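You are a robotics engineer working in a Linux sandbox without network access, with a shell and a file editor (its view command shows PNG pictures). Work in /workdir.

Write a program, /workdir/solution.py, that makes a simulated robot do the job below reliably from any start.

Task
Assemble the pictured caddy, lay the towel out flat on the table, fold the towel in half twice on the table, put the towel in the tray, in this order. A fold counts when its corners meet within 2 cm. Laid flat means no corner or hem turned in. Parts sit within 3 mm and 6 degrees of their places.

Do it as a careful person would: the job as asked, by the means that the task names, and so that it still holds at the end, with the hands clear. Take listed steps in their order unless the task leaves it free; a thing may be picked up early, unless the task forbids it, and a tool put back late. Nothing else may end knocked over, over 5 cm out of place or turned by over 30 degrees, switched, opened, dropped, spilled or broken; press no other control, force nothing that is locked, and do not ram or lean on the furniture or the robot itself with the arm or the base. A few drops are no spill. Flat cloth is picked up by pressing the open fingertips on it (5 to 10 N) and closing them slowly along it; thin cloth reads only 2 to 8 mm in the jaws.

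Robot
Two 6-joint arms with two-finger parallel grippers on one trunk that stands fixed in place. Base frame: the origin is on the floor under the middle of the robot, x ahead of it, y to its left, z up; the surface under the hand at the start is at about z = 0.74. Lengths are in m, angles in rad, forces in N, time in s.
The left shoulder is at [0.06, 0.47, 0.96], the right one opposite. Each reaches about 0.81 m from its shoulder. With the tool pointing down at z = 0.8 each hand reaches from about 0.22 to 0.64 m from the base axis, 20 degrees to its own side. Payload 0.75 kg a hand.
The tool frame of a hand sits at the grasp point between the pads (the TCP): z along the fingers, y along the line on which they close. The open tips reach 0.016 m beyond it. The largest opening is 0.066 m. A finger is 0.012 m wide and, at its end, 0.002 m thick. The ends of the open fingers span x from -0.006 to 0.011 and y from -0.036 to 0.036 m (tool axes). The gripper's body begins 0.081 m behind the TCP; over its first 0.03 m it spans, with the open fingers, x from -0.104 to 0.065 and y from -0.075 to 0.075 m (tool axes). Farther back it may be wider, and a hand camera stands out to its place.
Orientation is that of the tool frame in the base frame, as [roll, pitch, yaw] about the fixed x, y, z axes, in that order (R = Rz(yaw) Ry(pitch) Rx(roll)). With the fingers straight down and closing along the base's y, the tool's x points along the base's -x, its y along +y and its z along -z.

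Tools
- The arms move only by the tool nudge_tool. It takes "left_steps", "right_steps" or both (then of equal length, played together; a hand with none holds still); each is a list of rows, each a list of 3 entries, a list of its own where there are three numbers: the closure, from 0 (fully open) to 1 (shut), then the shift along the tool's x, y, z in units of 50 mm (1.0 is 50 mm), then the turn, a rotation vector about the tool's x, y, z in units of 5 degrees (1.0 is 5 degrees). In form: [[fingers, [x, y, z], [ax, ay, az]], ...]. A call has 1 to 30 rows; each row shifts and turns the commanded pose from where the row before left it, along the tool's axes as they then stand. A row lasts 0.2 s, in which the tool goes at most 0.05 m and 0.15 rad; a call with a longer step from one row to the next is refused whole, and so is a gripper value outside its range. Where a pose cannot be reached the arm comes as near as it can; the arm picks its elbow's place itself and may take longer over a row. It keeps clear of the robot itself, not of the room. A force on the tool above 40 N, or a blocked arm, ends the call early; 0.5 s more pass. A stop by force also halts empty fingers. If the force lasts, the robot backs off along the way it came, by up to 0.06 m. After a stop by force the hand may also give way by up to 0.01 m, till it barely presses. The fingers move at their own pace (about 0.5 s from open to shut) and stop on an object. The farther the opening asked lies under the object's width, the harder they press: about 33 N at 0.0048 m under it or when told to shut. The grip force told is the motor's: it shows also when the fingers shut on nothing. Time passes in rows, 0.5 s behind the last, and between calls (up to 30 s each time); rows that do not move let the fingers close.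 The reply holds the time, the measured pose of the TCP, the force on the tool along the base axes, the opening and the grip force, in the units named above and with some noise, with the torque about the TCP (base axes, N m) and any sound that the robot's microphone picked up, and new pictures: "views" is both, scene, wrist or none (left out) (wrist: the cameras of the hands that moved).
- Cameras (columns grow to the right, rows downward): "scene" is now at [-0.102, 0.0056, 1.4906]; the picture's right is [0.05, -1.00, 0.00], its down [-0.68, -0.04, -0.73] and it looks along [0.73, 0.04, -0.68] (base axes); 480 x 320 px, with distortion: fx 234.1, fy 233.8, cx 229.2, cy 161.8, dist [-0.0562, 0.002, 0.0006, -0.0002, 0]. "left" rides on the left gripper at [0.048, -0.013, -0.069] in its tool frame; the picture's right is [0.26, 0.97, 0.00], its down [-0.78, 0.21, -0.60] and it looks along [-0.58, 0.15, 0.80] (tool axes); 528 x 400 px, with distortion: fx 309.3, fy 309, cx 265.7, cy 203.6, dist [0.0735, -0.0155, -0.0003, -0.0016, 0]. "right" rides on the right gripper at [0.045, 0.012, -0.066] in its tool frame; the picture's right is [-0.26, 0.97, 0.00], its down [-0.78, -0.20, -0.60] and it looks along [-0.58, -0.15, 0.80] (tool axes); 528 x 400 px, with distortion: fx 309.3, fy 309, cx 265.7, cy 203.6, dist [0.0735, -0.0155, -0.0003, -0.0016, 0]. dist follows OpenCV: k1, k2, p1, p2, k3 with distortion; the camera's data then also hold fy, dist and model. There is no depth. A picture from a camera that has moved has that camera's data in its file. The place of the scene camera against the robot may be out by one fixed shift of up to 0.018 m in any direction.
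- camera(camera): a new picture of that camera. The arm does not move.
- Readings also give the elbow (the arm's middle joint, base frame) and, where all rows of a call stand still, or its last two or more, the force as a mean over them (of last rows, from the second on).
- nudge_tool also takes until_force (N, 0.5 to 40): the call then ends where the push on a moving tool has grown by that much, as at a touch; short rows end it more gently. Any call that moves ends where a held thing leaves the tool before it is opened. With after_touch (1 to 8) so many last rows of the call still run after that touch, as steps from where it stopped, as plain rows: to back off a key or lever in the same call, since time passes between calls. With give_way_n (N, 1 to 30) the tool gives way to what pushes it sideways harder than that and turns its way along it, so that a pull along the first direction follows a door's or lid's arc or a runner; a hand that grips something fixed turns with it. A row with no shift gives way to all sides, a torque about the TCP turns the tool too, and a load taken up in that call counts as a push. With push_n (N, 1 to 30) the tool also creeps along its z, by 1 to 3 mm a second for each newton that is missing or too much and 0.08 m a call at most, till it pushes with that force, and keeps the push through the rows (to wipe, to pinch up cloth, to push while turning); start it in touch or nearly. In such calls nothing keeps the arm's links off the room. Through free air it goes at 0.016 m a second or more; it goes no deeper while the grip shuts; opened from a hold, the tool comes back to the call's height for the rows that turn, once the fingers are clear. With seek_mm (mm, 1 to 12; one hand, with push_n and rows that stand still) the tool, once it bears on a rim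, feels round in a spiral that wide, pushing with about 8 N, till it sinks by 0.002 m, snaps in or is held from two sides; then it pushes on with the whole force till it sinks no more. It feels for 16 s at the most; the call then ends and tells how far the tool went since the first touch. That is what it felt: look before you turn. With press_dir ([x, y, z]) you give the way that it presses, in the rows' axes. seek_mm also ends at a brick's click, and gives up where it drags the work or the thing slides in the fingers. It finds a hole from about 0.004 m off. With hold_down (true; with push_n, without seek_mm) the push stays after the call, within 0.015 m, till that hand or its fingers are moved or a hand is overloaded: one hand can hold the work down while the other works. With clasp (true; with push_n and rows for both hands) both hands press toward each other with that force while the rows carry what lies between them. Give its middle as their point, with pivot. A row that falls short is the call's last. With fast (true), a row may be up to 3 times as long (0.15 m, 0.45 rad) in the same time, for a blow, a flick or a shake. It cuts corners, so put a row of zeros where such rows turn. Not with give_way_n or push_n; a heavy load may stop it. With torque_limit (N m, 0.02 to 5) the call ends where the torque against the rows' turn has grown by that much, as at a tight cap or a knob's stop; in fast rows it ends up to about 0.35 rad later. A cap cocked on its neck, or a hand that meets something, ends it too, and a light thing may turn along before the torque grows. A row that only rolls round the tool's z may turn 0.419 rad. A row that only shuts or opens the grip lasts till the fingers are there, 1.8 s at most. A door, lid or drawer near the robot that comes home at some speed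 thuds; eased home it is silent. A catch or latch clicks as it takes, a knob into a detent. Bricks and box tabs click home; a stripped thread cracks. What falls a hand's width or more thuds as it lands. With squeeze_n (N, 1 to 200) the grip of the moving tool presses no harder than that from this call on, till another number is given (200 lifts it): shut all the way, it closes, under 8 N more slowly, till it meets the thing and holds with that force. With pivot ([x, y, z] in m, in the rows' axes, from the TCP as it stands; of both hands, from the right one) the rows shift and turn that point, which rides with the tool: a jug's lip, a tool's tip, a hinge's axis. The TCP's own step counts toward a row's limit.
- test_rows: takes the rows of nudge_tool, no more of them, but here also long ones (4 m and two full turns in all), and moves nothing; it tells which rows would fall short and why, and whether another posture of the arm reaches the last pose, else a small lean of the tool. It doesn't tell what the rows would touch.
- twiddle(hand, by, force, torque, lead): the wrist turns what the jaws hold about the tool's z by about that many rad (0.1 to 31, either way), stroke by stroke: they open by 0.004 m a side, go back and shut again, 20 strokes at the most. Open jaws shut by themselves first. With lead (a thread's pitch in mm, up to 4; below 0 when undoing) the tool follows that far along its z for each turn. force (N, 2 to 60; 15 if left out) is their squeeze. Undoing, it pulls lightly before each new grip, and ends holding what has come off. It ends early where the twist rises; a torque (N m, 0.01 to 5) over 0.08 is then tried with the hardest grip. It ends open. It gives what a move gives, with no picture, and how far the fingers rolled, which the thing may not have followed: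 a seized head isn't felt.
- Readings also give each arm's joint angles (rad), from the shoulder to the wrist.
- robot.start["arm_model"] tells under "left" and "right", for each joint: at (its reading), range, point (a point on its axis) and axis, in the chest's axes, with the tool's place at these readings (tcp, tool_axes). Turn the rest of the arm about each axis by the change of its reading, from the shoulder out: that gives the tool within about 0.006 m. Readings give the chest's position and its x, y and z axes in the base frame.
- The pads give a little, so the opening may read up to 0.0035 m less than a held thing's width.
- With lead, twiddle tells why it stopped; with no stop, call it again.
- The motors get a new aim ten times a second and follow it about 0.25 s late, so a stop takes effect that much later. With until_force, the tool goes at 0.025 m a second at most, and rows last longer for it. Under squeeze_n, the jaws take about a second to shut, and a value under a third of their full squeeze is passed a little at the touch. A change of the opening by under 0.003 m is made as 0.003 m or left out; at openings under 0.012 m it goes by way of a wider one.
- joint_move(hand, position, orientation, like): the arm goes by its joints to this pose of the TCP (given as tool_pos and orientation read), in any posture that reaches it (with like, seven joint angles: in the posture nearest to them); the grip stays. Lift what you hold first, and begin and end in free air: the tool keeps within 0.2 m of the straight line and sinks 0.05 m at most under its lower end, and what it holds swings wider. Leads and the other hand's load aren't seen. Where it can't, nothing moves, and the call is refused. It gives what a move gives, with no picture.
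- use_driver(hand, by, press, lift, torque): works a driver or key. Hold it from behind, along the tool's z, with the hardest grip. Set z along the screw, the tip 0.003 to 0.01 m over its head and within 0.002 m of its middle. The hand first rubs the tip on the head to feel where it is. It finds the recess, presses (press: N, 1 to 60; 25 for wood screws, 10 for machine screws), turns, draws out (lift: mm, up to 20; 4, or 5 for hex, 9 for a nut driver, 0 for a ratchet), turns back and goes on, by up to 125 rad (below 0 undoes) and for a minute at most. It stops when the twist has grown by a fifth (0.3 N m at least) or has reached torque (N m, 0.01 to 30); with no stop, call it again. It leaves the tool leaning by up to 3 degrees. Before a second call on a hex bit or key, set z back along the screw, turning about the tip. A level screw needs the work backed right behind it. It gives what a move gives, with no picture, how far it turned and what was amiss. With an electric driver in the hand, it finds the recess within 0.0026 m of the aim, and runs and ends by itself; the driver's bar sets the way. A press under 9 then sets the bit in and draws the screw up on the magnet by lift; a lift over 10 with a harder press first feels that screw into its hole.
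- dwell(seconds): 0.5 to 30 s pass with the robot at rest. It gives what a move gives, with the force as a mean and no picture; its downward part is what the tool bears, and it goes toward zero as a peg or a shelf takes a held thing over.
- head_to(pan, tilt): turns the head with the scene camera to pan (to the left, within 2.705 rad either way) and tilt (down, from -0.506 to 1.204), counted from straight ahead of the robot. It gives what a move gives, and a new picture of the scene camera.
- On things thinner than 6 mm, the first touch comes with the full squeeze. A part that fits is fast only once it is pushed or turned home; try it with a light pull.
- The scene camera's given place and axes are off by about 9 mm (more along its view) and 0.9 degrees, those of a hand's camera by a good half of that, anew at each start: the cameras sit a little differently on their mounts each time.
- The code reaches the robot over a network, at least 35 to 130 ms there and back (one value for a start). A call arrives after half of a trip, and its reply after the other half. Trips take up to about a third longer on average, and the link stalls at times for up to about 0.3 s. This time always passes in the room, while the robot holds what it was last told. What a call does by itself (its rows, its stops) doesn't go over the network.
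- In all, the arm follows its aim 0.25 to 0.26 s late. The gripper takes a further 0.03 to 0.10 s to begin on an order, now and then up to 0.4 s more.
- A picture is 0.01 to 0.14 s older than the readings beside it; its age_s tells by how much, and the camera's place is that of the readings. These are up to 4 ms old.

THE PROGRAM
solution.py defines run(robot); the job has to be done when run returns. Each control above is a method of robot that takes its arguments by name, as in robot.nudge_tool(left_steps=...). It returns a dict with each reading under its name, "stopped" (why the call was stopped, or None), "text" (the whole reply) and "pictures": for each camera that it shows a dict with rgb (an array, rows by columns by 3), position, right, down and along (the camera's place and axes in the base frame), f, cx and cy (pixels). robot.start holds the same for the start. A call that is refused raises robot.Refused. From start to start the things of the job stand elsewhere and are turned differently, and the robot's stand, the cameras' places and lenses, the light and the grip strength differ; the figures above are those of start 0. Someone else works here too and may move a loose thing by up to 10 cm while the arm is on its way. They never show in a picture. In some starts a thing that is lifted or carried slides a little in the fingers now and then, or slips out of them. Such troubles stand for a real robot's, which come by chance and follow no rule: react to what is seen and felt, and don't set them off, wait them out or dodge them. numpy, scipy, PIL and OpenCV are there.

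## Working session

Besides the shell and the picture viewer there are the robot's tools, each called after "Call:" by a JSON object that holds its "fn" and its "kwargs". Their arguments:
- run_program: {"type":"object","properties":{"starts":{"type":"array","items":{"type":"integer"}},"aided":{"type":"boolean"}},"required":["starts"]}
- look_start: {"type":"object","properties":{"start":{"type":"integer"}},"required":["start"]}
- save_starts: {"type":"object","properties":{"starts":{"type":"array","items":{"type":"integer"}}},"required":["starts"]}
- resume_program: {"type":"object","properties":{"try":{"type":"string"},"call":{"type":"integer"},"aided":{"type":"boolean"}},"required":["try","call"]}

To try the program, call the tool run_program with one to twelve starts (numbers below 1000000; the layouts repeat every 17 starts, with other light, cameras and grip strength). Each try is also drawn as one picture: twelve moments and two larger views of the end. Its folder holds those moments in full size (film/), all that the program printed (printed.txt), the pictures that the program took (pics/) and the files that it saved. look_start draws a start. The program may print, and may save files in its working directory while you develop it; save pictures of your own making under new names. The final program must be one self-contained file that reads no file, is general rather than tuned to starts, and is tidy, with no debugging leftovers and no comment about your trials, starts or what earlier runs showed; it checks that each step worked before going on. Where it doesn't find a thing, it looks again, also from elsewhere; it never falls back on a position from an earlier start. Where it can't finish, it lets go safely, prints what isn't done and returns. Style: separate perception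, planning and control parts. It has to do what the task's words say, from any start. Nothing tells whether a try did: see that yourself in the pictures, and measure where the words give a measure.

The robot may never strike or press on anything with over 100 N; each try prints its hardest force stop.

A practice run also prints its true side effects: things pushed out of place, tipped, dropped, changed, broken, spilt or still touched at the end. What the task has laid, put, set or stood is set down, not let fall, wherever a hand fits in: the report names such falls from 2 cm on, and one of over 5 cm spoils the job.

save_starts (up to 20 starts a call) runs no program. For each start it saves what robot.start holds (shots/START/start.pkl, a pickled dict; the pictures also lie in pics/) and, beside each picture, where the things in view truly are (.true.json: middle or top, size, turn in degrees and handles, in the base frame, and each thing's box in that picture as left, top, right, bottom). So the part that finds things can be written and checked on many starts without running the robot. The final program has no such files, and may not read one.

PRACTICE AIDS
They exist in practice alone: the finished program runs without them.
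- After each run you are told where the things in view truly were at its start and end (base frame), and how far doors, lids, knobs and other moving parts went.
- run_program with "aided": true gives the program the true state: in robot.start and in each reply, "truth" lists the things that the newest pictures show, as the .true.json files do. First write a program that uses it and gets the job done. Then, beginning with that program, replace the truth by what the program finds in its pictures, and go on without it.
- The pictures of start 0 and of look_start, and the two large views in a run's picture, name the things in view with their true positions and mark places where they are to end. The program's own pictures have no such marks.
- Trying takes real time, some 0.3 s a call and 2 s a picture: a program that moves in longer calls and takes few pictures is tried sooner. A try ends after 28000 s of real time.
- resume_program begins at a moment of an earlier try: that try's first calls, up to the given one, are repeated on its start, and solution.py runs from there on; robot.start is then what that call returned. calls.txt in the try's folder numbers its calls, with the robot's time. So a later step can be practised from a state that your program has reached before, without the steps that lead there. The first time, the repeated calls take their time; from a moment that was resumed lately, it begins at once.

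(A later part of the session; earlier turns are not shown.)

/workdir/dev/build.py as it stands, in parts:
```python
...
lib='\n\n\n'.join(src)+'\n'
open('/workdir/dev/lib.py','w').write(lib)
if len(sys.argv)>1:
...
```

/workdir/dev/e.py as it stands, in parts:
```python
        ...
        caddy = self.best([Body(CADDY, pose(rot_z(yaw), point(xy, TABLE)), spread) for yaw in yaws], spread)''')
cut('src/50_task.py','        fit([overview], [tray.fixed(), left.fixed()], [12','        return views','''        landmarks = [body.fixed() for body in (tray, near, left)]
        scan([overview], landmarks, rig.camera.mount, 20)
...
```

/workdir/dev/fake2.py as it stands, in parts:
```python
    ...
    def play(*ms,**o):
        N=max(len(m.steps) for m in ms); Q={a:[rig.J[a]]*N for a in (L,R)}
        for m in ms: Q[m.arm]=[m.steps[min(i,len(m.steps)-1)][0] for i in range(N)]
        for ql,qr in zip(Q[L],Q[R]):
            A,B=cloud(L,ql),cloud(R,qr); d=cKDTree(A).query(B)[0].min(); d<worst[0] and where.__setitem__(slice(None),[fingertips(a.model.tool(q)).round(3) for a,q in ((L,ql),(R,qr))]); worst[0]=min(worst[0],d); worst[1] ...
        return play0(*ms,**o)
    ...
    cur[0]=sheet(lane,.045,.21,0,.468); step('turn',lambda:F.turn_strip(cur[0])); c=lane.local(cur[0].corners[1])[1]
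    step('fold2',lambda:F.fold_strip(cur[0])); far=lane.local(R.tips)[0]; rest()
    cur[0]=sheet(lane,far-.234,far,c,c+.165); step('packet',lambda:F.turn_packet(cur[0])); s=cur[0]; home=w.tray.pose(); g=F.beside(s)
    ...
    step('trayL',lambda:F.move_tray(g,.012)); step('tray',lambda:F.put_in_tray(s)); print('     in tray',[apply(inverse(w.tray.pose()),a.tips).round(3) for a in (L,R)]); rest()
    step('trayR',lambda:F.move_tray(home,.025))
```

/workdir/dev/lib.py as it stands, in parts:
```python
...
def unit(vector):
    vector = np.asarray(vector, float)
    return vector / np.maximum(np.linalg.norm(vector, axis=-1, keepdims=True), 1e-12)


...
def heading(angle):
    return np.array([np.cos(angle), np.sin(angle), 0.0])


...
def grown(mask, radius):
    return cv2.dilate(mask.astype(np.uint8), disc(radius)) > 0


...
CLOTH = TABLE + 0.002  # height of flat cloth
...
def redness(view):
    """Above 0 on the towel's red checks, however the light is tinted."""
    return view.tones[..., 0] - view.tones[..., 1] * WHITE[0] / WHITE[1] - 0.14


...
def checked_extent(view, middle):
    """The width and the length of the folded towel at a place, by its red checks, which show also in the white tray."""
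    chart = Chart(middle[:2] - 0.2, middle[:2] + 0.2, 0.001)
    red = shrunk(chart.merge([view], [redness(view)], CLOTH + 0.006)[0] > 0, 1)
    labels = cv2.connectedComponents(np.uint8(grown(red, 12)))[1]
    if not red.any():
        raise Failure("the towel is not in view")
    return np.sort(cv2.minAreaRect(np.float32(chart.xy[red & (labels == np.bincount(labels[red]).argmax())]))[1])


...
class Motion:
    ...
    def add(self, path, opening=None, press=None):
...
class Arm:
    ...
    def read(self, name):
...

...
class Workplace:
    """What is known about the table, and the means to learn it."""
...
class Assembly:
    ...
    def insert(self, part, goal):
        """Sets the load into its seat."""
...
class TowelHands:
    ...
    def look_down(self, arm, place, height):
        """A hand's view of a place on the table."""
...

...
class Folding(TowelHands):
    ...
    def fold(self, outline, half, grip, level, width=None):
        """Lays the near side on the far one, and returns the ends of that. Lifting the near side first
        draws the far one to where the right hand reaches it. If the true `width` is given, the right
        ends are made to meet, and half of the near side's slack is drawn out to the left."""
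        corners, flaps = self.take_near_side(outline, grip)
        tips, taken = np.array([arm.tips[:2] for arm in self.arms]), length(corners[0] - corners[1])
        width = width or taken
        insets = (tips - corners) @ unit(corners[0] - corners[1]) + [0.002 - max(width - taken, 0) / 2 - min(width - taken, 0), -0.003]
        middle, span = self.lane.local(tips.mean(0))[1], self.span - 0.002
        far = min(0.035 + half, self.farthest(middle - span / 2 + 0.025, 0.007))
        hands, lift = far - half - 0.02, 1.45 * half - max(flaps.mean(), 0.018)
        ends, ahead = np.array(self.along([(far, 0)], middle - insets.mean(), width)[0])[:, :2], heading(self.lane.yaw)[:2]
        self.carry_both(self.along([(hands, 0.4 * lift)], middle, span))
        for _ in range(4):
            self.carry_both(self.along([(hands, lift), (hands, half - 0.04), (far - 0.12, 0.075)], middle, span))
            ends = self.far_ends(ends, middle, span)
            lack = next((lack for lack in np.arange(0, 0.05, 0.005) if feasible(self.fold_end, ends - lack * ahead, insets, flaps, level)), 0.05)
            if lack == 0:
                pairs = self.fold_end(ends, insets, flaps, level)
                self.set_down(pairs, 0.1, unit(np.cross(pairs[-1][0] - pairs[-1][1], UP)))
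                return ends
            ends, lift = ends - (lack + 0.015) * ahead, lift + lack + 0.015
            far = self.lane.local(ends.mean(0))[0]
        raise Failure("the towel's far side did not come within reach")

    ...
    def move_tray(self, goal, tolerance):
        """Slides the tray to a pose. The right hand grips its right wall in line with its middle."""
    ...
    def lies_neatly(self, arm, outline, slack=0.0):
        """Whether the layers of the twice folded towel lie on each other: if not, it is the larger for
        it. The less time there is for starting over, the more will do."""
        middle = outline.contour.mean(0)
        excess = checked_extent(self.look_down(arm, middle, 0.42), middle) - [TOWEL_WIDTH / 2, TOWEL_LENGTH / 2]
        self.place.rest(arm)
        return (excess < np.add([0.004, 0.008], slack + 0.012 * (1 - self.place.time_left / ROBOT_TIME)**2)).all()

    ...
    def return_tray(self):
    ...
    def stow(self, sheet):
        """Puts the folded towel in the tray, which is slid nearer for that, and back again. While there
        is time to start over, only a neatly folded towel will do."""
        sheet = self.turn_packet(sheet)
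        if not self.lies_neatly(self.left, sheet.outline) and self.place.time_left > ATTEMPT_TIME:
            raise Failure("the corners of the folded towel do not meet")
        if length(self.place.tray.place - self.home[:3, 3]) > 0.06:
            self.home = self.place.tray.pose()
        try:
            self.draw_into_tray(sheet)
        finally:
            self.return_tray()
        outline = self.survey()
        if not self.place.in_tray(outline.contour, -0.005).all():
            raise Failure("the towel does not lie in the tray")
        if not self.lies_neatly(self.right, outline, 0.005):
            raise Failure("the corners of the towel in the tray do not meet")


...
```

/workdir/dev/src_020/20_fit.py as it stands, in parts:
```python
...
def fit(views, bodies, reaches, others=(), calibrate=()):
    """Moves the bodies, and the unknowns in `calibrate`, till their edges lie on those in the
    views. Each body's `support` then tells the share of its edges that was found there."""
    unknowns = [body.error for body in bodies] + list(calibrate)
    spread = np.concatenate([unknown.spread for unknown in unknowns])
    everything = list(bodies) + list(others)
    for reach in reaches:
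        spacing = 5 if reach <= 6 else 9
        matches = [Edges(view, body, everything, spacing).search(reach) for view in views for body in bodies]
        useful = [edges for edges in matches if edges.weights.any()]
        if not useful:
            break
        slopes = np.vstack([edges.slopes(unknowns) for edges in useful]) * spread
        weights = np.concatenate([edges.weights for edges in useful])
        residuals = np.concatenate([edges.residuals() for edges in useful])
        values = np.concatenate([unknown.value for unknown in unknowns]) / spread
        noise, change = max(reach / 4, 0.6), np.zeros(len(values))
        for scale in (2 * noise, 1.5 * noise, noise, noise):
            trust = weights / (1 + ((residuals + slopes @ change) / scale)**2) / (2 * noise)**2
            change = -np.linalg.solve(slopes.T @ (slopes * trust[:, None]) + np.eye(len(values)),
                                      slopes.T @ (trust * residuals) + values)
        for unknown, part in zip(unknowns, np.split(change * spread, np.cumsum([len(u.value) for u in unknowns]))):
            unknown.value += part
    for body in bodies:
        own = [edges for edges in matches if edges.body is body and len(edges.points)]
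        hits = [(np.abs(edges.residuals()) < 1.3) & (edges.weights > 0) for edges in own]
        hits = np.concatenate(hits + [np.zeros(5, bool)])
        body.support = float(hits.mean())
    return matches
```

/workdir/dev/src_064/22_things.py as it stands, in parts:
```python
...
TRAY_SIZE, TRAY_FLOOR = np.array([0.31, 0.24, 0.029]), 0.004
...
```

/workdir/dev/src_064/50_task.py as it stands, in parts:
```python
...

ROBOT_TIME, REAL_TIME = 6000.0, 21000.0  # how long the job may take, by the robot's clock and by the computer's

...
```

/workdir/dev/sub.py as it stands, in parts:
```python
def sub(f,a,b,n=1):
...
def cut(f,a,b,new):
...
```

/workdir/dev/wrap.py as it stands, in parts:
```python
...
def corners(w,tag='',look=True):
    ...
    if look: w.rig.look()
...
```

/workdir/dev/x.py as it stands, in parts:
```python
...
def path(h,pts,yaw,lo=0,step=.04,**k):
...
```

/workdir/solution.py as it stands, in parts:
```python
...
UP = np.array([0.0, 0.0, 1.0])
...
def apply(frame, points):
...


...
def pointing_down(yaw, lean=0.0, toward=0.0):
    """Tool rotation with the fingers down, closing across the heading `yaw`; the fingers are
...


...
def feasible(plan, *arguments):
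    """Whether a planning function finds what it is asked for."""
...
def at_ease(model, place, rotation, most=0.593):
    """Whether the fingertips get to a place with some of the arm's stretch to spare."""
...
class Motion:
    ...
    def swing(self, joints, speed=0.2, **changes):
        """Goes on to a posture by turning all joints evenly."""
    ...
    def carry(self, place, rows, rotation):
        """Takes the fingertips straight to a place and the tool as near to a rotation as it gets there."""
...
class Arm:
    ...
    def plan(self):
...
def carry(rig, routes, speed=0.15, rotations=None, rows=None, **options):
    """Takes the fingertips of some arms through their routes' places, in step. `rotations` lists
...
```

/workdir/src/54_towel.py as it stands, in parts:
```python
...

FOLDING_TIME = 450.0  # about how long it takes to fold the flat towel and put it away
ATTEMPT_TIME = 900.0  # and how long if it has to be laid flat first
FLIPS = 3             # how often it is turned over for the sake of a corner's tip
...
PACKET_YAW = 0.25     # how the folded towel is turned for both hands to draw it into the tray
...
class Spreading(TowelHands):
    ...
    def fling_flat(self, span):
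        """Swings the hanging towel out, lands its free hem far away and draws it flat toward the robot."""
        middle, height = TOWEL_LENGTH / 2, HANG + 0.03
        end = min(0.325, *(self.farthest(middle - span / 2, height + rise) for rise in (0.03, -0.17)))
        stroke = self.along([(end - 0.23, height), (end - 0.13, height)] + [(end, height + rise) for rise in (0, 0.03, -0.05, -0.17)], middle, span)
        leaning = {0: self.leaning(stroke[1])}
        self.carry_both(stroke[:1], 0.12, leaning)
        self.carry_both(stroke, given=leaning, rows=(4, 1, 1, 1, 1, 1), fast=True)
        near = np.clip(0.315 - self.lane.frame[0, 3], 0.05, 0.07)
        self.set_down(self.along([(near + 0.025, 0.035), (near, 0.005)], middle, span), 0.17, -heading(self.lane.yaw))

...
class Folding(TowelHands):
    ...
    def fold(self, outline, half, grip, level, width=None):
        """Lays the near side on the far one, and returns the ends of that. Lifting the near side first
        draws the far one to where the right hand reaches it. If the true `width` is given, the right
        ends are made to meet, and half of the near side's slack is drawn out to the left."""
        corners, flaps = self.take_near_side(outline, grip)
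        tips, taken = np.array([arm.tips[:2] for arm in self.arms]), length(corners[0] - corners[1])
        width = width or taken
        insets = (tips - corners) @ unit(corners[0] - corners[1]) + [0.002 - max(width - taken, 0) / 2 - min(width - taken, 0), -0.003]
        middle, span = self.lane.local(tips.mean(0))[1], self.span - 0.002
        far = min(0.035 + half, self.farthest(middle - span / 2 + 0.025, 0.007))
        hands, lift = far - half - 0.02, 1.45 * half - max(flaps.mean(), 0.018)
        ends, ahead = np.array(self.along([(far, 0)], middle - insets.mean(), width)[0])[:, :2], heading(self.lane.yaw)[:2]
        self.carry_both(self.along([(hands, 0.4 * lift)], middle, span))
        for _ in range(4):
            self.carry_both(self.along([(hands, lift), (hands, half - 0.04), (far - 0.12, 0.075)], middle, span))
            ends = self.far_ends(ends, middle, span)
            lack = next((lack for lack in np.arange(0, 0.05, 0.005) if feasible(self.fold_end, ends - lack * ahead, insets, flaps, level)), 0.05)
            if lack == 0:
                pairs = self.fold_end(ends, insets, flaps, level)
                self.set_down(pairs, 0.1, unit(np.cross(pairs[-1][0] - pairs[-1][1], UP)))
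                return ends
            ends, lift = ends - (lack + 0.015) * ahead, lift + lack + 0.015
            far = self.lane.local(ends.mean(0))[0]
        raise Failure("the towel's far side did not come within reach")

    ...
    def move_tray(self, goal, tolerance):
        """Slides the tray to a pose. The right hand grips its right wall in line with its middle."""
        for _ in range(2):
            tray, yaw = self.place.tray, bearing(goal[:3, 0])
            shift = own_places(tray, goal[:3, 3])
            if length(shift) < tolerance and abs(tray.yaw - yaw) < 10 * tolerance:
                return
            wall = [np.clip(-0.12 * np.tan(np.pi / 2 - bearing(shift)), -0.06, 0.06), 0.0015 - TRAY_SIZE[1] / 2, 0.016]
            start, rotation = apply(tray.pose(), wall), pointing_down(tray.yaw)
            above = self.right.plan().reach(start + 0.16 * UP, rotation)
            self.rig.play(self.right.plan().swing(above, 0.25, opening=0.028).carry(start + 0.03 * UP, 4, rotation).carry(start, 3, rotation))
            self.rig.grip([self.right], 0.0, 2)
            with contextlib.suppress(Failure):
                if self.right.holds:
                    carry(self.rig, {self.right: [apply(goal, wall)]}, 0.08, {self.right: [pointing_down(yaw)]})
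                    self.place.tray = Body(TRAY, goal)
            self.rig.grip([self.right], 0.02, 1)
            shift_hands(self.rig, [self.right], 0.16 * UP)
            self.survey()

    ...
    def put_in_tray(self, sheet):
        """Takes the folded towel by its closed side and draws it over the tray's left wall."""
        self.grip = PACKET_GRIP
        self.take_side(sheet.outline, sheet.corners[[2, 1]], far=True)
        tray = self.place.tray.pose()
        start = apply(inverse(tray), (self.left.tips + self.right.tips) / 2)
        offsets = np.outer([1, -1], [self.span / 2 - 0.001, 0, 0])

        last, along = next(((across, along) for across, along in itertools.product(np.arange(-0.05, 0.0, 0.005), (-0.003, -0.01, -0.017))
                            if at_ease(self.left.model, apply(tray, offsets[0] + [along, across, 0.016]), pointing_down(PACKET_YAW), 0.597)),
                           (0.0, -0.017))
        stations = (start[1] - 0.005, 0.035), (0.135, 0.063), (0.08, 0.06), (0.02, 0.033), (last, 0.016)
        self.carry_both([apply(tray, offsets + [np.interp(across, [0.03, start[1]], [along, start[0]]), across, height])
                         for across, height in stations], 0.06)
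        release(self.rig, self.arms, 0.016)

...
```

```bash
cd /workdir; cat > /tmp/e4.py <<'EOF'
import sys; sys.path.insert(0,'/workdir/dev')
from sub import *
F='src/54_towel.py'
sub(F,'''        width = width or taken
        insets = (tips - corners) @ unit(corners[0] - corners[1]) + [0.002 - max(width - taken, 0) / 2 - min(width - taken, 0), -0.003]
''','''        width = width or taken
        insets = (tips - corners) @ unit(corners[0] - corners[1]) + [0.002 - min(width - taken, (width - taken) / 2), -0.003]
''')
sub(F,'np.add([0.004, 0.008], slack','np.add([0.007, 0.011], slack')
sub(F,'self.lies_neatly(self.right, outline, 0.005)','self.lies_neatly(self.right, outline, 0.004)')
sub('src/24_cloth.py','[redness(view)], CLOTH + 0.006)[0] > 0, 1)','[redness(view)], CLOTH + 0.006)[0] > -0.05, 1)')
sub('src/24_cloth.py','grown(red, 12)','grown(red, 24)')
sub('dev/fake2.py','BOX=np','TowelHands.find_corner=lambda s,n,i:(s.look_down(s.left,n+.025*heading(i)[:2],.19),(n,.01))[1]; _ir=lib.iron; lib.iron=lambda rig,a,*x:(print("    iron",a.side,x[0].round(3),x[1].round(3),x[3]),_ir(rig,a,*x)); Workplace.time_left=1000\nBOX=np')
sub('dev/fake2.py','F.move_tray(home,.025)','F.return_tray()')
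EOF
python3 /tmp/e4.py; python3 dev/build.py; (F1=1 timeout 100 python3 dev/fake2.py 15 > /tmp/f2a.txt 2>&1 &) ; F1=1 timeout 100 python3 dev/fake2.py 10 > /tmp/f2b.txt 2>&1; python3 - <<'EOF'
import re,collections,ast
s=open('/workdir/dev/lib.py').read(); t=ast.parse(s)
names=[n.name for n in ast.walk(t) if isinstance(n,(ast.FunctionDef,ast.ClassDef))]+[x.id for n in t.body if isinstance(n,ast.Assign) for g in n.targets for x in ast.walk(g) if isinstance(x,ast.Name)]
print('unused',[n for n in set(names) if len(re.findall(r'\b'+n+r'\b',s))<2])
attrs=collections.Counter(n.attr for n in ast.walk(t) if isinstance(n,ast.Attribute) and isinstance(n.ctx,ast.Load))
print('attrs',{n.attr for n in ast.walk(t) if isinstance(n,ast.Attribute) and isinstance(n.ctx,ast.Store) and not attrs[n.attr]})
import builtins
defined={n.name for n in ast.walk(t) if isinstance(n,(ast.FunctionDef,ast.ClassDef))}|{n.id for n in ast.walk(t) if isinstance(n,ast.Name) and isinstance(n.ctx,ast.Store)}|{a.arg for a in ast.walk(t) if isinstance(a,ast.arg)}|{(a.asname or a.name) for a in ast.walk(t) if isinstance(a,ast.alias)}|{h.name for h in ast.walk(t) if isinstance(h,ast.ExceptHandler)}|set(dir(builtins))
print('undefined',{n.id for n in ast.walk(t) if isinstance(n,ast.Name)}-defined)
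print('long',sum(len(l)>140 for l in s.split('\n')),max(map(len,s.split('\n'))))
EOF
sleep 1; cut -c1-170 /tmp/f2b.txt /tmp/f2a.txt
```

```text
unused ['on_level', 'TRAY_FLOOR']
attrs {'shown'}
undefined set()
long 4 148
== 10 [0.296 0.02 ]
    far [[0.498, 0.488], [0.496, 0.02]]
    iron left [0.456 0.073 0.742] [0.491 0.037 0.742] 0.0042
    iron left [0.457 0.46  0.742] [0.493 0.495 0.742] 0.0042
   fold1 ok 62 clear [0.22  0.259]  
   turn ok 37 clear [0.063 0.284]  
    far [[0.542, 0.204], [0.541, 0.039]]
    iron left [0.492 0.101 0.742] [0.536 0.056 0.742] 0.0056
   fold2 ok 61 clear [0.02  0.228] [array([0.335, 0.185, 0.789]), array([0.366, 0.067, 0.756])] [([0.536, 0.056], 14), ([0.196, -0.563], 16)]
   packet FAIL the left arm cannot reach [0.03 0.19 0.78]
    packet [0.083 0.123] -0.0 tray [ 0.531 -0.178] [ 0.083 -0.109]
   trayL ok 21 clear [0.06  0.105]  
   tray FAIL a side of the towel could not be pinched up
     in tray [array([0.126, 0.66 , 0.411]), array([ 0.116, -0.453,  0.407])]
   trayR ok 18 clear [0.608 0.105]  
== 15 [ 0.242 -0.117]
    far [[0.44, 0.352], [0.442, -0.116]]
    iron left [ 0.402 -0.065  0.742] [ 0.437 -0.1    0.742] 0.0042
    iron left [0.4   0.322 0.742] [0.435 0.358 0.742] 0.0042
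   fold1 ok 64 clear [0.216 0.25 ]  
   turn ok 20 clear [0.079 0.277]  
    far [[0.509, 0.185], [0.51, 0.02]]
    iron left [0.461 0.078 0.742] [0.505 0.035 0.742] 0.0056
   fold2 ok 62 clear [0.023 0.265]  [([0.505, 0.035], 13), ([0.197, -0.568], 17)]
   jump left 0.63 0 7 [-1.68  0.08  2.6  -2.13  0.03 -0.8 ] [-1.68  0.19  2.6  -2.76  0.13 -0.18] [0.018 0.154 0.794]
   jump right 0.41 0 7 [ 1.45  0.49  1.97 -2.05  0.11  2.24] [ 1.45  0.56  1.97 -2.45  0.15  2.65] [0.134 0.045 0.794]
   jump left 1.42 7 26 [-1.17  0.26  2.65 -2.22  0.21 -0.21] [-1.12  0.26  2.51 -0.8   0.21 -1.6 ] [0.137 0.196 0.746]
   packet ok 44 clear [0.034 0.275]  
    packet [0.408 0.212] 0.26 tray [ 0.501 -0.298] [ 0.408 -0.028]
   trayL ok 16 clear [0.596 0.177]  
   tray ok 37 clear [0.063 0.281]  [([0.513, -0.053], 31), ([0.323, -0.102], 32)]
     in tray [array([ 0.095, -0.05 ,  0.076]), array([-0.101, -0.05 ,  0.076])]
   trayR ok 15 clear [0.588 0.141]  
```

```bash
cd /workdir; grep -h "began\|^wall" runs/064_start{6,9,27}/notes.txt | tr '\n' ' '; ls -l --time-style=+%T runs/064_start{6,9,27}/{notes.txt,film.png} | awk '{print $6,$7}'; grep -n "TRAY_FLOOR\|\.shown" src/*.py; grep -n -A6 "def on_level" src/*.py; awk 'length>140{print FILENAME": "FNR}' src/*.py; sed -i 's/far=lane.local(R.tips)\[0\]/far=lane.local(L.tips)[0]/' dev/fake2.py; timeout 100 python3 dev/fake2.py 10 2>&1 | tail -6 | cut -c1-150
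```

```text
began 12:35:01 wall 2751 cpu 42 began 12:34:59 wall 2753 cpu 49 began 12:34:09 wall 2750 cpu 53 00:00:00 runs/064_start27/film.png
13:19:50 runs/064_start27/notes.txt
00:00:00 runs/064_start6/film.png
13:20:42 runs/064_start6/notes.txt
00:00:00 runs/064_start9/film.png
13:20:43 runs/064_start9/notes.txt
src/20_fit.py:189:        self.support, self.shown, self.clarity = 0.0, 0, 0.0
src/20_fit.py:396:        body.support, body.shown = float(hits.mean()), len(hits) - 5
src/22_things.py:31:TRAY_SIZE, TRAY_FLOOR = np.array([0.31, 0.24, 0.029]), 0.004
src/20_fit.py:127:    def on_level(self, pixels, z):
src/20_fit.py-128-        rays, eye = self.rays(pixels), self.eye()
src/20_fit.py-129-        return eye + rays * ((z - eye[2]) / np.minimum(rays[:, 2:], -1e-6))
src/20_fit.py-130-
src/20_fit.py-131-    def unhidden(self):
src/20_fit.py-132-        """Mask of the pixels that show neither the black arms nor this hand's fingers."""
src/20_fit.py-133-        value = cv2.GaussianBlur(self.rgb.max(2), (0, 0), 1.0)
src/54_towel.py: 411
src/54_towel.py: 511
src/54_towel.py: 622
src/54_towel.py: 647
   packet ok 40 clear [0.01  0.277] [array([0.361, 0.177, 0.754]), array([0.478, 0.066, 0.754])] 
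    packet [0.442 0.207] 0.25 tray [ 0.531 -0.178] [ 0.442 -0.032]
   trayL ok 15 clear [0.621 0.182]  
   tray ok 38 clear [0.049 0.246]  [([0.546, -0.058], 39), ([0.356, -0.105], 32)]
     in tray [array([ 0.095, -0.05 ,  0.076]), array([-0.101, -0.05 ,  0.076])]
   trayR ok 14 clear [0.613 0.162]  
```

```bash
cd /workdir; cat > /tmp/e5.py <<'EOF'
import sys; sys.path.insert(0,'/workdir/dev')
from sub import *
cut('src/20_fit.py','    def on_level','    def unhidden','')
sub('src/20_fit.py','self.support, self.shown, self.clarity = 0.0, 0, 0.0','self.support, self.clarity = 0.0, 0.0')
sub('src/20_fit.py','body.support, body.shown = float(hits.mean()), len(hits) - 5','body.support = float(hits.mean())')
sub('src/22_things.py','TRAY_SIZE, TRAY_FLOOR = np.array([0.31, 0.24, 0.029]), 0.004','TRAY_SIZE = np.array([0.31, 0.24, 0.029])')
F='src/54_towel.py'
sub(F,'FOLDING_TIME = 450.0','FOLDING_TIME = 500.0')
sub(F,'ATTEMPT_TIME = 900.0','ATTEMPT_TIME = 950.0')
sub(F,'''        stroke = self.along([(end - 0.23, height), (end - 0.13, height)] + [(end, height + rise) for rise in (0, 0.03, -0.05, -0.17)], middle, span)
''','''        stations = [(end - 0.23, height), (end - 0.13, height)] + [(end, height + rise) for rise in (0, 0.03, -0.05, -0.17)]
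        stroke = self.along(stations, middle, span)
''')
sub(F,'''            lack = next((lack for lack in np.arange(0, 0.05, 0.005) if feasible(self.fold_end, ends - lack * ahead, insets, flaps, level)), 0.05)
''','''            lack = next((lack for lack in np.arange(0, 0.05, 0.005)
                         if feasible(self.fold_end, ends - lack * ahead, insets, flaps, level)), 0.05)
''')
sub(F,'''            self.rig.play(self.right.plan().swing(above, 0.25, opening=0.028).carry(start + 0.03 * UP, 4, rotation).carry(start, 3, rotation))
''','''            motion = self.right.plan().swing(above, 0.25, opening=0.028)
            self.rig.play(motion.carry(start + 0.03 * UP, 4, rotation).carry(start, 3, rotation))
''')
cut(F,'        last, along = next(','        stations = (start[1]','''        ends, rotation = itertools.product(np.arange(-0.05, 0.0, 0.005), (-0.003, -0.01, -0.017)), pointing_down(PACKET_YAW)
        last, along = next(((across, along) for across, along in ends
                            if at_ease(self.left.model, apply(tray, offsets[0] + [along, across, 0.016]), rotation, 0.597)), (0.0, -0.017))
''')
sub('src/50_task.py','ROBOT_TIME, REAL_TIME = 6000.0, 21000.0','ROBOT_TIME, REAL_TIME = 1400.0, 3650.0')
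EOF
python3 /tmp/e5.py; grep -c "TRAY_FLOOR\|on_level\|\.shown" src/*.py | grep -v ":0"; python3 dev/build.py; timeout 100 python3 dev/fake2.py 15 2>&1 | tail -4 | cut -c1-150; python3 dev/build.py final; python3 -c "
import solution,re
s=open('solution.py').read(); print(len(s.split('\n')), 'open(' in s, 'truth' in s, solution.ROBOT_TIME)"; sed -n '/    def draw_into_tray/,/^# ====/p' solution.py | tail -32
```

```text
   trayL ok 16 clear [0.596 0.177]  
   tray ok 37 clear [0.063 0.281]  [([0.513, -0.053], 31), ([0.323, -0.102], 32)]
     in tray [array([ 0.095, -0.05 ,  0.076]), array([-0.101, -0.05 ,  0.076])]
   trayR ok 15 clear [0.588 0.141]  
3131 False False 1400.0
            if not sheet.measures(TOWEL_WIDTH / 2, TOWEL_LENGTH / 2) or self.place.in_tray(sheet.corners).any():
                break

    def return_tray(self):
        for _ in range(3):
            try:
                self.survey()
                return self.move_tray(self.home, 0.025)
            except TROUBLES as trouble:
                report(trouble)
                self.withdraw(self.arms)

    def stow(self, sheet):
        """Puts the folded towel in the tray, which is slid nearer for that, and back again. While there
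        is time to start over, only a neatly folded towel will do."""
        sheet = self.turn_packet(sheet)
        if not self.lies_neatly(self.left, sheet.outline) and self.place.time_left > ATTEMPT_TIME:
            raise Failure("the corners of the folded towel do not meet")
        if length(self.place.tray.place - self.home[:3, 3]) > 0.06:
            self.home = self.place.tray.pose()
        try:
            self.draw_into_tray(sheet)
        finally:
            self.return_tray()
        outline = self.survey()
        if not self.place.in_tray(outline.contour, -0.005).all():
            raise Failure("the towel does not lie in the tray")
        if not self.lies_neatly(self.right, outline, 0.004):
            raise Failure("the corners of the towel in the tray do not meet")


# ======================================================================================
```

```bash
cd /workdir; sed -i 's/ROBOT_TIME, REAL_TIME = 1400.0, 3650.0/ROBOT_TIME, REAL_TIME = 1450.0, 3720.0/' src/50_task.py; python3 dev/build.py final; cp solution.py dev/final_065.py; grep -n "^ROBOT_TIME" solution.py
```

```text
1997:ROBOT_TIME, REAL_TIME = 1450.0, 3720.0  # how long the job may take, by the robot's clock and by the computer's
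```

Call:
{"fn": "run_program", "kwargs": {"starts": [29,30,31,32,33,34,35,36,37,38,39,40]}}

```text
start 29: the program ran to its end; ended at 1028 s after 355 calls; force stops 2, the hardest at 40 N; side effects: none; picture: runs/065_start29/film.png
truly, at the start (base frame, m): sink caddy middle [0.31, -0.445, 0.751], turned 106.0 degrees; soap grid middle [0.542, -0.313, 0.758], turned -140.0 degrees; brush cup middle [0.491, -0.441, 0.773], turned -171.0 degrees; olive soap middle [0.423, -0.414, 0.76], turned -89.0 degrees; pot brush middle [0.691, -0.468, 0.757], turned 112.0 degrees; towel middle [0.478, 0.36, 0.762], its own corners [[0.542, 0.324, 0.748], [0.427, 0.221, 0.757], [0.478, 0.32, 0.797], [0.532, 0.548, 0.741]], 26% lying open; table top [0.645, -0.31, 0.74], turned 90.0 degrees; towel tray top [0.44, -0.119, 0.744], turned -91.0 degrees; tray middle [0.44, -0.119, 0.754], turned -91.0 degrees; yellow soap board middle [0.51, -0.368, 0.744], turned -89.0 degrees; caddy leaflet middle [0.793, -0.189, 0.873], turned -103.0 degrees
truly, at the end (base frame, m): sink caddy middle [0.312, -0.446, 0.751], turned 106.0 degrees; soap grid middle [0.322, -0.479, 0.764], turned 106.0 degrees; brush cup middle [0.299, -0.4, 0.779], turned -148.0 degrees; olive soap middle [0.319, -0.478, 0.786], turned 106.0 degrees; pot brush middle [0.297, -0.399, 0.8], turned -29.0 degrees; towel middle [0.389, 0.244, 0.748], its own corners [[0.472, 0.032, 0.764], [0.427, 0.101, 0.741], [0.366, 0.533, 0.741], [0.336, 0.217, 0.752]], 34% lying open; table top [0.645, -0.31, 0.74], turned 90.0 degrees; towel tray top [0.44, -0.119, 0.744], turned -91.0 degrees
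trying again: a move ended early: it fell short
trying again: a move ended early: stopped in row 9 (right hand): the force on the tool passed its limit at 40 N (the readings are from after the stop); the commanded pose is now the measured one
trying again: the towel did not open along its diagonal
the towel is not done: the towel could not be laid flat

start 30: the program ran to its end; ended at 1203 s after 400 calls; force stops 2, the hardest at 48 N; side effects: none; picture: runs/065_start30/film.png
truly, at the start (base frame, m): sink caddy middle [0.332, -0.456, 0.751], turned -70.0 degrees; soap grid middle [0.473, -0.431, 0.758], turned 79.0 degrees; brush cup middle [0.527, -0.546, 0.773], turned -25.0 degrees; olive soap middle [0.582, -0.452, 0.76], turned 143.0 degrees; pot brush middle [0.685, -0.537, 0.756], turned 92.0 degrees; towel middle [0.449, 0.305, 0.763], its own corners [[0.489, 0.223, 0.758], [0.385, 0.201, 0.744], [0.417, 0.342, 0.776], [0.572, 0.448, 0.741]], 25% lying open; table top [0.645, -0.41, 0.74], turned 90.0 degrees; towel tray top [0.465, -0.216, 0.744], turned -93.0 degrees; tray middle [0.465, -0.216, 0.754], turned -93.0 degrees; yellow soap board middle [0.505, -0.465, 0.744], turned -90.0 degrees; caddy leaflet middle [0.771, -0.287, 0.873], turned -81.0 degrees
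truly, at the end (base frame, m): sink caddy middle [0.333, -0.456, 0.751], turned -70.0 degrees; soap grid middle [0.323, -0.424, 0.764], turned -70.0 degrees; brush cup middle [0.35, -0.5, 0.779], turned -21.0 degrees; olive soap middle [0.322, -0.423, 0.786], turned 110.0 degrees; pot brush middle [0.348, -0.501, 0.8], turned -85.0 degrees; towel middle [0.456, -0.207, 0.749], its own corners [[0.356, -0.129, 0.752], [0.337, -0.133, 0.746], [0.35, -0.111, 0.745], [0.345, -0.129, 0.745]], 26% lying open; table top [0.645, -0.41, 0.74], turned 90.0 degrees; towel tray top [0.45, -0.208, 0.744], turned -92.0 degrees
trying again: a move ended early: stopped in row 25 (right hand): the held thing left the tool; the commanded pose is now the measured one
trying again: a move ended early: stopped in row 8 (right hand): the force on the tool passed its limit at 40 N (the readings are from after the stop); the commanded pose is now the measured one
trying again: a move ended early: stopped in row 16 (right hand): the held thing left the tool; the commanded pose is now the measured one
the towel is not done: the corners of the towel in the tray do not meet

start 31: the program ran to its end; ended at 1546 s after 584 calls; force stops 2, the hardest at 40 N; side effects: none; picture: runs/065_start31/film.png
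truly, at the start (base frame, m): sink caddy middle [0.358, -0.392, 0.751], turned -94.0 degrees; soap grid middle [0.501, -0.366, 0.758], turned 76.0 degrees; brush cup middle [0.479, -0.52, 0.771], turned 132.0 degrees; olive soap middle [0.632, -0.34, 0.76], turned 146.0 degrees; pot brush middle [0.572, -0.473, 0.79], turned 18.0 degrees; towel middle [0.53, 0.299, 0.764], its own corners [[0.599, 0.265, 0.748], [0.493, 0.185, 0.741], [0.514, 0.313, 0.818], [0.562, 0.482, 0.741]], 23% lying open; table top [0.695, -0.36, 0.74], turned 90.0 degrees; towel tray top [0.566, -0.157, 0.744], turned -90.0 degrees; tray middle [0.566, -0.157, 0.754], turned -90.0 degrees
truly, at the end (base frame, m): sink caddy middle [0.359, -0.391, 0.751], turned -94.0 degrees; soap grid middle [0.361, -0.356, 0.764], turned 86.0 degrees; brush cup middle [0.356, -0.44, 0.779], turned -127.0 degrees; olive soap middle [0.361, -0.356, 0.786], turned -95.0 degrees; pot brush middle [0.354, -0.44, 0.8], turned 29.0 degrees; towel middle [0.559, -0.237, 0.756], its own corners [[0.423, -0.209, 0.748], [0.433, -0.212, 0.75], [0.423, -0.206, 0.745], [0.428, -0.207, 0.747]], 22% lying open; table top [0.695, -0.36, 0.74], turned 90.0 degrees; towel tray top [0.548, -0.156, 0.744], turned -88.0 degrees
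trying again: the towel is not where it was seen
trying again: no corner of the towel was caught
trying again: a move ended early: stopped in row 9 (right hand): the force on the tool passed its limit at 40 N (the readings are from after the stop); the commanded pose is now the measured one
trying again: the left arm cannot reach [ 0.55 -0.06  0.76]
trying again: the left arm cannot reach [ 0.54 -0.07  0.76]
the towel is not done: the towel does not lie in the tray

start 32: the program ran to its end; ended at 1132 s after 407 calls; force stops 0; side effects: none; picture: runs/065_start32/film.png
truly, at the start (base frame, m): sink caddy middle [0.328, -0.628, 0.751], turned -84.0 degrees; soap grid middle [0.471, -0.533, 0.758], turned -93.0 degrees; brush cup middle [0.521, -0.626, 0.773], turned 86.0 degrees; olive soap middle [0.569, -0.514, 0.76], turned 24.0 degrees; pot brush middle [0.597, -0.631, 0.79], turned 121.0 degrees; towel middle [0.404, 0.172, 0.762], its own corners [[0.449, 0.093, 0.744], [0.325, 0.09, 0.741], [0.436, 0.14, 0.768], [0.531, 0.296, 0.741]], 24% lying open; table top [0.645, -0.51, 0.74], turned 90.0 degrees; towel tray top [0.503, -0.298, 0.744], turned -98.0 degrees; tray middle [0.503, -0.298, 0.754], turned -98.0 degrees; yellow soap board middle [0.516, -0.579, 0.744], turned -93.0 degrees
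truly, at the end (base frame, m): sink caddy middle [0.328, -0.628, 0.751], turned -84.0 degrees; soap grid middle [0.325, -0.594, 0.764], turned -85.0 degrees; brush cup middle [0.332, -0.675, 0.779], turned 65.0 degrees; olive soap middle [0.326, -0.593, 0.786], turned -85.0 degrees; pot brush middle [0.334, -0.675, 0.8], turned 84.0 degrees; towel middle [0.489, -0.289, 0.749], its own corners [[0.385, -0.217, 0.747], [0.384, -0.201, 0.747], [0.384, -0.184, 0.745], [0.383, -0.218, 0.746]], 27% lying open; table top [0.645, -0.51, 0.74], turned 90.0 degrees; towel tray top [0.486, -0.292, 0.744], turned -97.0 degrees
the towel is not done: the corners of the towel in the tray do not meet

start 33: the program ran to its end; ended at 1459 s after 508 calls; force stops 0; side effects: none; picture: runs/065_start33/film.png
truly, at the start (base frame, m): sink caddy middle [0.383, -0.537, 0.751], turned -97.0 degrees; soap grid middle [0.535, -0.481, 0.758], turned 36.0 degrees; brush cup middle [0.552, -0.614, 0.773], turned 35.0 degrees; olive soap middle [0.654, -0.515, 0.759], turned -35.0 degrees; pot brush middle [0.64, -0.608, 0.79], turned -25.0 degrees; towel middle [0.478, 0.214, 0.762], its own corners [[0.519, 0.147, 0.741], [0.429, 0.088, 0.747], [0.497, 0.245, 0.784], [0.517, 0.39, 0.741]], 24% lying open; table top [0.695, -0.46, 0.74], turned 90.0 degrees; towel tray top [0.498, -0.268, 0.744], turned -97.0 degrees; tray middle [0.498, -0.268, 0.754], turned -97.0 degrees; yellow soap board middle [0.56, -0.532, 0.744], turned -84.0 degrees
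truly, at the end (base frame, m): sink caddy middle [0.384, -0.537, 0.751], turned -97.0 degrees; soap grid middle [0.389, -0.502, 0.764], turned 83.0 degrees; brush cup middle [0.377, -0.585, 0.779], turned 24.0 degrees; olive soap middle [0.388, -0.503, 0.786], turned -97.0 degrees; pot brush middle [0.376, -0.586, 0.8], turned -37.0 degrees; towel middle [0.471, -0.248, 0.749], its own corners [[0.348, -0.167, 0.754], [0.373, -0.162, 0.753], [0.353, -0.184, 0.745], [0.36, -0.167, 0.745]], 26% lying open; table top [0.695, -0.46, 0.74], turned 90.0 degrees; towel tray top [0.488, -0.262, 0.744], turned -95.0 degrees
trying again: a move ended early: it fell short
the towel is not done: the corners of the towel in the tray do not meet

start 34: the program ran to its end; ended at 1335 s after 476 calls; force stops 1, the hardest at 40 N; side effects: none; picture: runs/065_start34/film.png
truly, at the start (base frame, m): sink caddy middle [0.32, -0.446, 0.751], turned -92.0 degrees; soap grid middle [0.445, -0.432, 0.758], turned -84.0 degrees; brush cup middle [0.457, -0.567, 0.773], turned 96.0 degrees; olive soap middle [0.575, -0.41, 0.76], turned -93.0 degrees; pot brush middle [0.642, -0.639, 0.756], turned 52.0 degrees; towel middle [0.507, 0.237, 0.761], its own corners [[0.552, 0.225, 0.741], [0.433, 0.115, 0.752], [0.53, 0.194, 0.797], [0.531, 0.417, 0.741]], 25% lying open; table top [0.645, -0.41, 0.74], turned 90.0 degrees; towel tray top [0.474, -0.195, 0.744], turned -96.0 degrees; tray middle [0.474, -0.195, 0.754], turned -96.0 degrees; yellow soap board middle [0.496, -0.47, 0.744], turned -84.0 degrees
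truly, at the end (base frame, m): sink caddy middle [0.32, -0.444, 0.751], turned -91.0 degrees; soap grid middle [0.322, -0.409, 0.764], turned 89.0 degrees; brush cup middle [0.32, -0.492, 0.779], turned 106.0 degrees; olive soap middle [0.321, -0.41, 0.786], turned -91.0 degrees; pot brush middle [0.319, -0.491, 0.8], turned -169.0 degrees; towel middle [0.469, -0.191, 0.748], its own corners [[0.361, -0.098, 0.749], [0.377, -0.105, 0.755], [0.365, -0.098, 0.745], [0.367, -0.097, 0.748]], 26% lying open; table top [0.645, -0.41, 0.74], turned 90.0 degrees; towel tray top [0.462, -0.193, 0.744], turned -95.0 degrees
trying again: a move ended early: stopped in row 9 (right hand): the force on the tool passed its limit at 40 N (the readings are from after the stop); the commanded pose is now the measured one
the towel is not done: the corners of the towel in the tray do not meet

start 35: the program ran to its end; ended at 1132 s after 411 calls; force stops 1, the hardest at 40 N; side effects: none; picture: runs/065_start35/film.png
truly, at the start (base frame, m): sink caddy middle [0.382, -0.482, 0.751], turned 73.0 degrees; soap grid middle [0.548, -0.432, 0.758], turned -6.0 degrees; brush cup middle [0.506, -0.5, 0.773], turned -93.0 degrees; olive soap middle [0.642, -0.377, 0.76], turned 99.0 degrees; pot brush middle [0.578, -0.516, 0.79], turned 177.0 degrees; towel middle [0.515, 0.301, 0.762], its own corners [[0.542, 0.238, 0.745], [0.424, 0.237, 0.741], [0.56, 0.283, 0.781], [0.676, 0.394, 0.741]], 25% lying open; table top [0.695, -0.36, 0.74], turned 90.0 degrees; towel tray top [0.542, -0.145, 0.744], turned -77.0 degrees; tray middle [0.542, -0.145, 0.754], turned -77.0 degrees
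truly, at the end (base frame, m): sink caddy middle [0.383, -0.481, 0.751], turned 73.0 degrees; soap grid middle [0.374, -0.513, 0.764], turned 75.0 degrees; brush cup middle [0.396, -0.434, 0.779], turned -85.0 degrees; olive soap middle [0.373, -0.514, 0.786], turned -107.0 degrees; pot brush middle [0.398, -0.434, 0.8], turned -171.0 degrees; towel middle [0.423, 0.09, 0.748], its own corners [[0.387, 0.199, 0.741], [0.542, -0.005, 0.752], [0.523, -0.027, 0.741], [0.523, 0.003, 0.741]], 29% lying open; table top [0.695, -0.36, 0.74], turned 90.0 degrees; towel tray top [0.545, -0.151, 0.744], turned -78.0 degrees
trying again: a side of the towel could not be pinched up
the towel is not done: the towel does not lie as it should

start 36: the program ran to its end; ended at 1519 s after 566 calls; force stops 1, the hardest at 40 N; side effects: none; picture: runs/065_start36/film.png
truly, at the start (base frame, m): sink caddy middle [0.326, -0.555, 0.751], turned 109.0 degrees; soap grid middle [0.404, -0.396, 0.754], turned 16.0 degrees; brush cup middle [0.578, -0.541, 0.773], turned -121.0 degrees; olive soap middle [0.581, -0.392, 0.76], turned -74.0 degrees; pot brush middle [0.642, -0.472, 0.776], turned -90.0 degrees; towel middle [0.514, 0.254, 0.763], its own corners [[0.561, 0.185, 0.749], [0.472, 0.135, 0.742], [0.566, 0.244, 0.769], [0.57, 0.442, 0.741]], 24% lying open; table top [0.645, -0.41, 0.74], turned 90.0 degrees; towel tray top [0.425, -0.188, 0.744], turned -90.0 degrees; tray middle [0.425, -0.188, 0.754], turned -90.0 degrees; yellow t-shirt middle [0.473, -1.1, 0.762], its own corners (two of the hem, then the upper outer ends) [[0.524, -1.077, 0.743], [0.469, -1.106, 0.742], [0.441, -1.038, 0.741], [0.517, -1.215, 0.741]], the middle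 of its top edge [0.428, -1.135, 0.742], 22% lying open
truly, at the end (base frame, m): sink caddy middle [0.329, -0.555, 0.751], turned 108.0 degrees; soap grid middle [0.341, -0.588, 0.764], turned -72.0 degrees; brush cup middle [0.315, -0.509, 0.779], turned -126.0 degrees; olive soap middle [0.339, -0.587, 0.786], turned -71.0 degrees; pot brush middle [0.313, -0.508, 0.8], turned 64.0 degrees; towel middle [0.477, 0.096, 0.745], its own corners [[0.305, -0.008, 0.741], [0.327, 0.007, 0.741], [0.698, 0.03, 0.742], [0.693, 0.018, 0.741]], 45% lying open; table top [0.645, -0.41, 0.74], turned 90.0 degrees; towel tray top [0.425, -0.188, 0.744], turned -90.0 degrees
trying again: a side of the towel could not be pinched up
trying again: a side of the towel could not be pinched up
trying again: the left arm cannot reach [0.27 0.1  0.78]
the towel is not done: the time is up

start 37: the program ran to its end; ended at 1391 s after 501 calls; force stops 0; side effects: none; picture: runs/065_start37/film.png
truly, at the start (base frame, m): sink caddy middle [0.319, -0.424, 0.751], turned -62.0 degrees; soap grid middle [0.44, -0.306, 0.758], turned 89.0 degrees; brush cup middle [0.454, -0.474, 0.77], turned -71.0 degrees; olive soap middle [0.566, -0.333, 0.76], turned -179.0 degrees; pot brush middle [0.552, -0.405, 0.79], turned 113.0 degrees; towel middle [0.513, 0.357, 0.765], its own corners [[0.578, 0.318, 0.742], [0.455, 0.25, 0.769], [0.497, 0.309, 0.809], [0.583, 0.545, 0.741]], 24% lying open; table top [0.645, -0.31, 0.74], turned 90.0 degrees; towel tray top [0.469, -0.088, 0.744], turned -106.0 degrees; tray middle [0.469, -0.088, 0.754], turned -106.0 degrees; yellow soap board middle [0.505, -0.365, 0.744], turned -90.0 degrees
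truly, at the end (base frame, m): sink caddy middle [0.32, -0.424, 0.751], turned -62.0 degrees; soap grid middle [0.305, -0.394, 0.764], turned -62.0 degrees; brush cup middle [0.342, -0.468, 0.779], turned 21.0 degrees; olive soap middle [0.303, -0.393, 0.786], turned 117.0 degrees; pot brush middle [0.342, -0.466, 0.8], turned 99.0 degrees; towel middle [0.449, -0.088, 0.748], its own corners [[0.343, 0.012, 0.745], [0.341, -0.003, 0.759], [0.353, 0.003, 0.755], [0.36, 0.002, 0.754]], 26% lying open; table top [0.645, -0.31, 0.74], turned 90.0 degrees; towel tray top [0.436, -0.085, 0.744], turned -98.0 degrees
the towel is not done: the corners of the towel in the tray do not meet

start 38: the program ran to its end; ended at 1495 s after 519 calls; force stops 1, the hardest at 40 N; side effects: none; picture: runs/065_start38/film.png
truly, at the start (base frame, m): sink caddy middle [0.333, -0.363, 0.751], turned 102.0 degrees; soap grid middle [0.458, -0.322, 0.758], turned -90.0 degrees; brush cup middle [0.45, -0.456, 0.773], turned -23.0 degrees; olive soap middle [0.586, -0.308, 0.76], turned -123.0 degrees; pot brush middle [0.528, -0.546, 0.756], turned -11.0 degrees; towel middle [0.501, 0.383, 0.759], its own corners [[0.552, 0.311, 0.741], [0.409, 0.309, 0.741], [0.432, 0.451, 0.741], [0.635, 0.516, 0.741]], 30% lying open; table top [0.645, -0.31, 0.74], turned 90.0 degrees; towel tray top [0.431, -0.082, 0.744], turned -83.0 degrees; tray middle [0.431, -0.082, 0.754], turned -83.0 degrees; yellow soap board middle [0.505, -0.365, 0.744], turned -90.0 degrees; caddy leaflet middle [0.753, -0.188, 0.873], turned -85.0 degrees
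truly, at the end (base frame, m): sink caddy middle [0.331, -0.362, 0.751], turned 102.0 degrees; soap grid middle [0.338, -0.395, 0.764], turned -78.0 degrees; brush cup middle [0.321, -0.316, 0.779], turned -10.0 degrees; olive soap middle [0.337, -0.395, 0.786], turned -79.0 degrees; pot brush middle [0.32, -0.316, 0.8], turned 11.0 degrees; towel middle [0.428, -0.083, 0.75], its own corners [[0.319, -0.02, 0.756], [0.306, -0.04, 0.747], [0.309, -0.009, 0.747], [0.304, -0.028, 0.745]], 25% lying open; table top [0.645, -0.31, 0.74], turned 90.0 degrees; towel tray top [0.415, -0.078, 0.744], turned -81.0 degrees
trying again: the soap grid does not go into its seat
trying again: a move ended early: stopped in row 5 (right hand): the held thing left the tool; the commanded pose is now the measured one
trying again: a side of the towel could not be pinched up
the towel is not done: the corners of the towel in the tray do not meet

start 39: the program ran to its end; ended at 2110 s after 421 calls; force stops 1, the hardest at 46 N; side effects: none; picture: runs/065_start39/film.png
truly, at the start (base frame, m): sink caddy middle [0.362, -0.569, 0.751], turned -94.0 degrees; soap grid middle [0.485, -0.484, 0.758], turned 105.0 degrees; brush cup middle [0.55, -0.6, 0.773], turned 82.0 degrees; olive soap middle [0.629, -0.461, 0.76], turned -120.0 degrees; pot brush middle [0.632, -0.548, 0.79], turned 50.0 degrees; towel middle [0.499, 0.232, 0.764], its own corners [[0.541, 0.146, 0.744], [0.433, 0.125, 0.773], [0.521, 0.174, 0.797], [0.569, 0.411, 0.741]], 23% lying open; table top [0.695, -0.46, 0.74], turned 90.0 degrees; towel tray top [0.54, -0.256, 0.744], turned -100.0 degrees; tray middle [0.54, -0.256, 0.754], turned -100.0 degrees; yellow soap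 board middle [0.56, -0.527, 0.744], turned -80.0 degrees
truly, at the end (base frame, m): sink caddy middle [0.368, -0.568, 0.751], turned -94.0 degrees; soap grid middle [0.371, -0.535, 0.764], turned 85.0 degrees; brush cup middle [0.365, -0.617, 0.779], turned 76.0 degrees; olive soap middle [0.371, -0.534, 0.786], turned 85.0 degrees; pot brush middle [0.74, -0.428, 0.757], turned 27.0 degrees; towel middle [0.499, 0.232, 0.764], its own corners [[0.541, 0.146, 0.744], [0.433, 0.125, 0.773], [0.521, 0.174, 0.797], [0.569, 0.411, 0.741]], 23% lying open; table top [0.695, -0.46, 0.74], turned 90.0 degrees; towel tray top [0.54, -0.256, 0.744], turned -100.0 degrees
trying again: a move ended early: stopped in row 8 (right hand): the held thing left the tool; the commanded pose is now the measured one
trying again: the soap grid or the caddy was not found
trying again: the soap grid was not caught
trying again: a move ended early: stopped in row 6 (right hand): the held thing left the tool; the commanded pose is now the measured one
trying again: the brush is out of reach
trying again: the brush is out of reach
trying again: the brush is out of reach
trying again: the brush is out of reach
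trying again: the brush is out of reach
trying again: the brush is out of reach
trying again: the brush is out of reach
trying again: the brush is out of reach
trying again: the brush is out of reach
trying again: the brush is out of reach
trying again: the brush is out of reach
trying again: the brush is out of reach
trying again: the brush is out of reach
trying again: the brush is out of reach
trying again: the brush is out of reach
trying again: the brush is out of reach
trying again: the brush is out of reach
trying again: the brush is out of reach
trying again: the brush is out of reach
the caddy is not done: the brush could not be put in its place; the towel is not done: the towel could not be laid flat

start 40: the program ran to its end; ended at 1111 s after 405 calls; force stops 1, the hardest at 40 N; side effects: none; picture: runs/065_start40/film.png
truly, at the start (base frame, m): sink caddy middle [0.317, -0.466, 0.751], turned -81.0 degrees; soap grid middle [0.451, -0.403, 0.758], turned 10.0 degrees; brush cup middle [0.429, -0.563, 0.773], turned -163.0 degrees; olive soap middle [0.597, -0.43, 0.76], turned -149.0 degrees; pot brush middle [0.596, -0.517, 0.79], turned -54.0 degrees; towel middle [0.482, 0.268, 0.76], its own corners [[0.518, 0.209, 0.76], [0.406, 0.174, 0.741], [0.479, 0.34, 0.772], [0.621, 0.395, 0.741]], 26% lying open; table top [0.645, -0.41, 0.74], turned 90.0 degrees; towel tray top [0.472, -0.209, 0.744], turned -91.0 degrees; tray middle [0.472, -0.209, 0.754], turned -91.0 degrees; yellow soap board middle [0.513, -0.477, 0.744], turned -92.0 degrees
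truly, at the end (base frame, m): sink caddy middle [0.318, -0.466, 0.751], turned -81.0 degrees; soap grid middle [0.313, -0.433, 0.764], turned 99.0 degrees; brush cup middle [0.326, -0.514, 0.779], turned -153.0 degrees; olive soap middle [0.311, -0.431, 0.786], turned -82.0 degrees; pot brush middle [0.324, -0.512, 0.8], turned -59.0 degrees; towel middle [0.471, -0.19, 0.748], its own corners [[0.364, -0.116, 0.757], [0.355, -0.117, 0.748], [0.363, -0.102, 0.749], [0.362, -0.103, 0.745]], 26% lying open; table top [0.645, -0.41, 0.74], turned 90.0 degrees; towel tray top [0.461, -0.202, 0.744], turned -90.0 degrees
trying again: a move ended early: stopped in row 8 (right hand): the force on the tool passed its limit at 40 N (the readings are from after the stop); the commanded pose is now the measured one
the towel is not done: the corners of the towel in the tray do not meet
```

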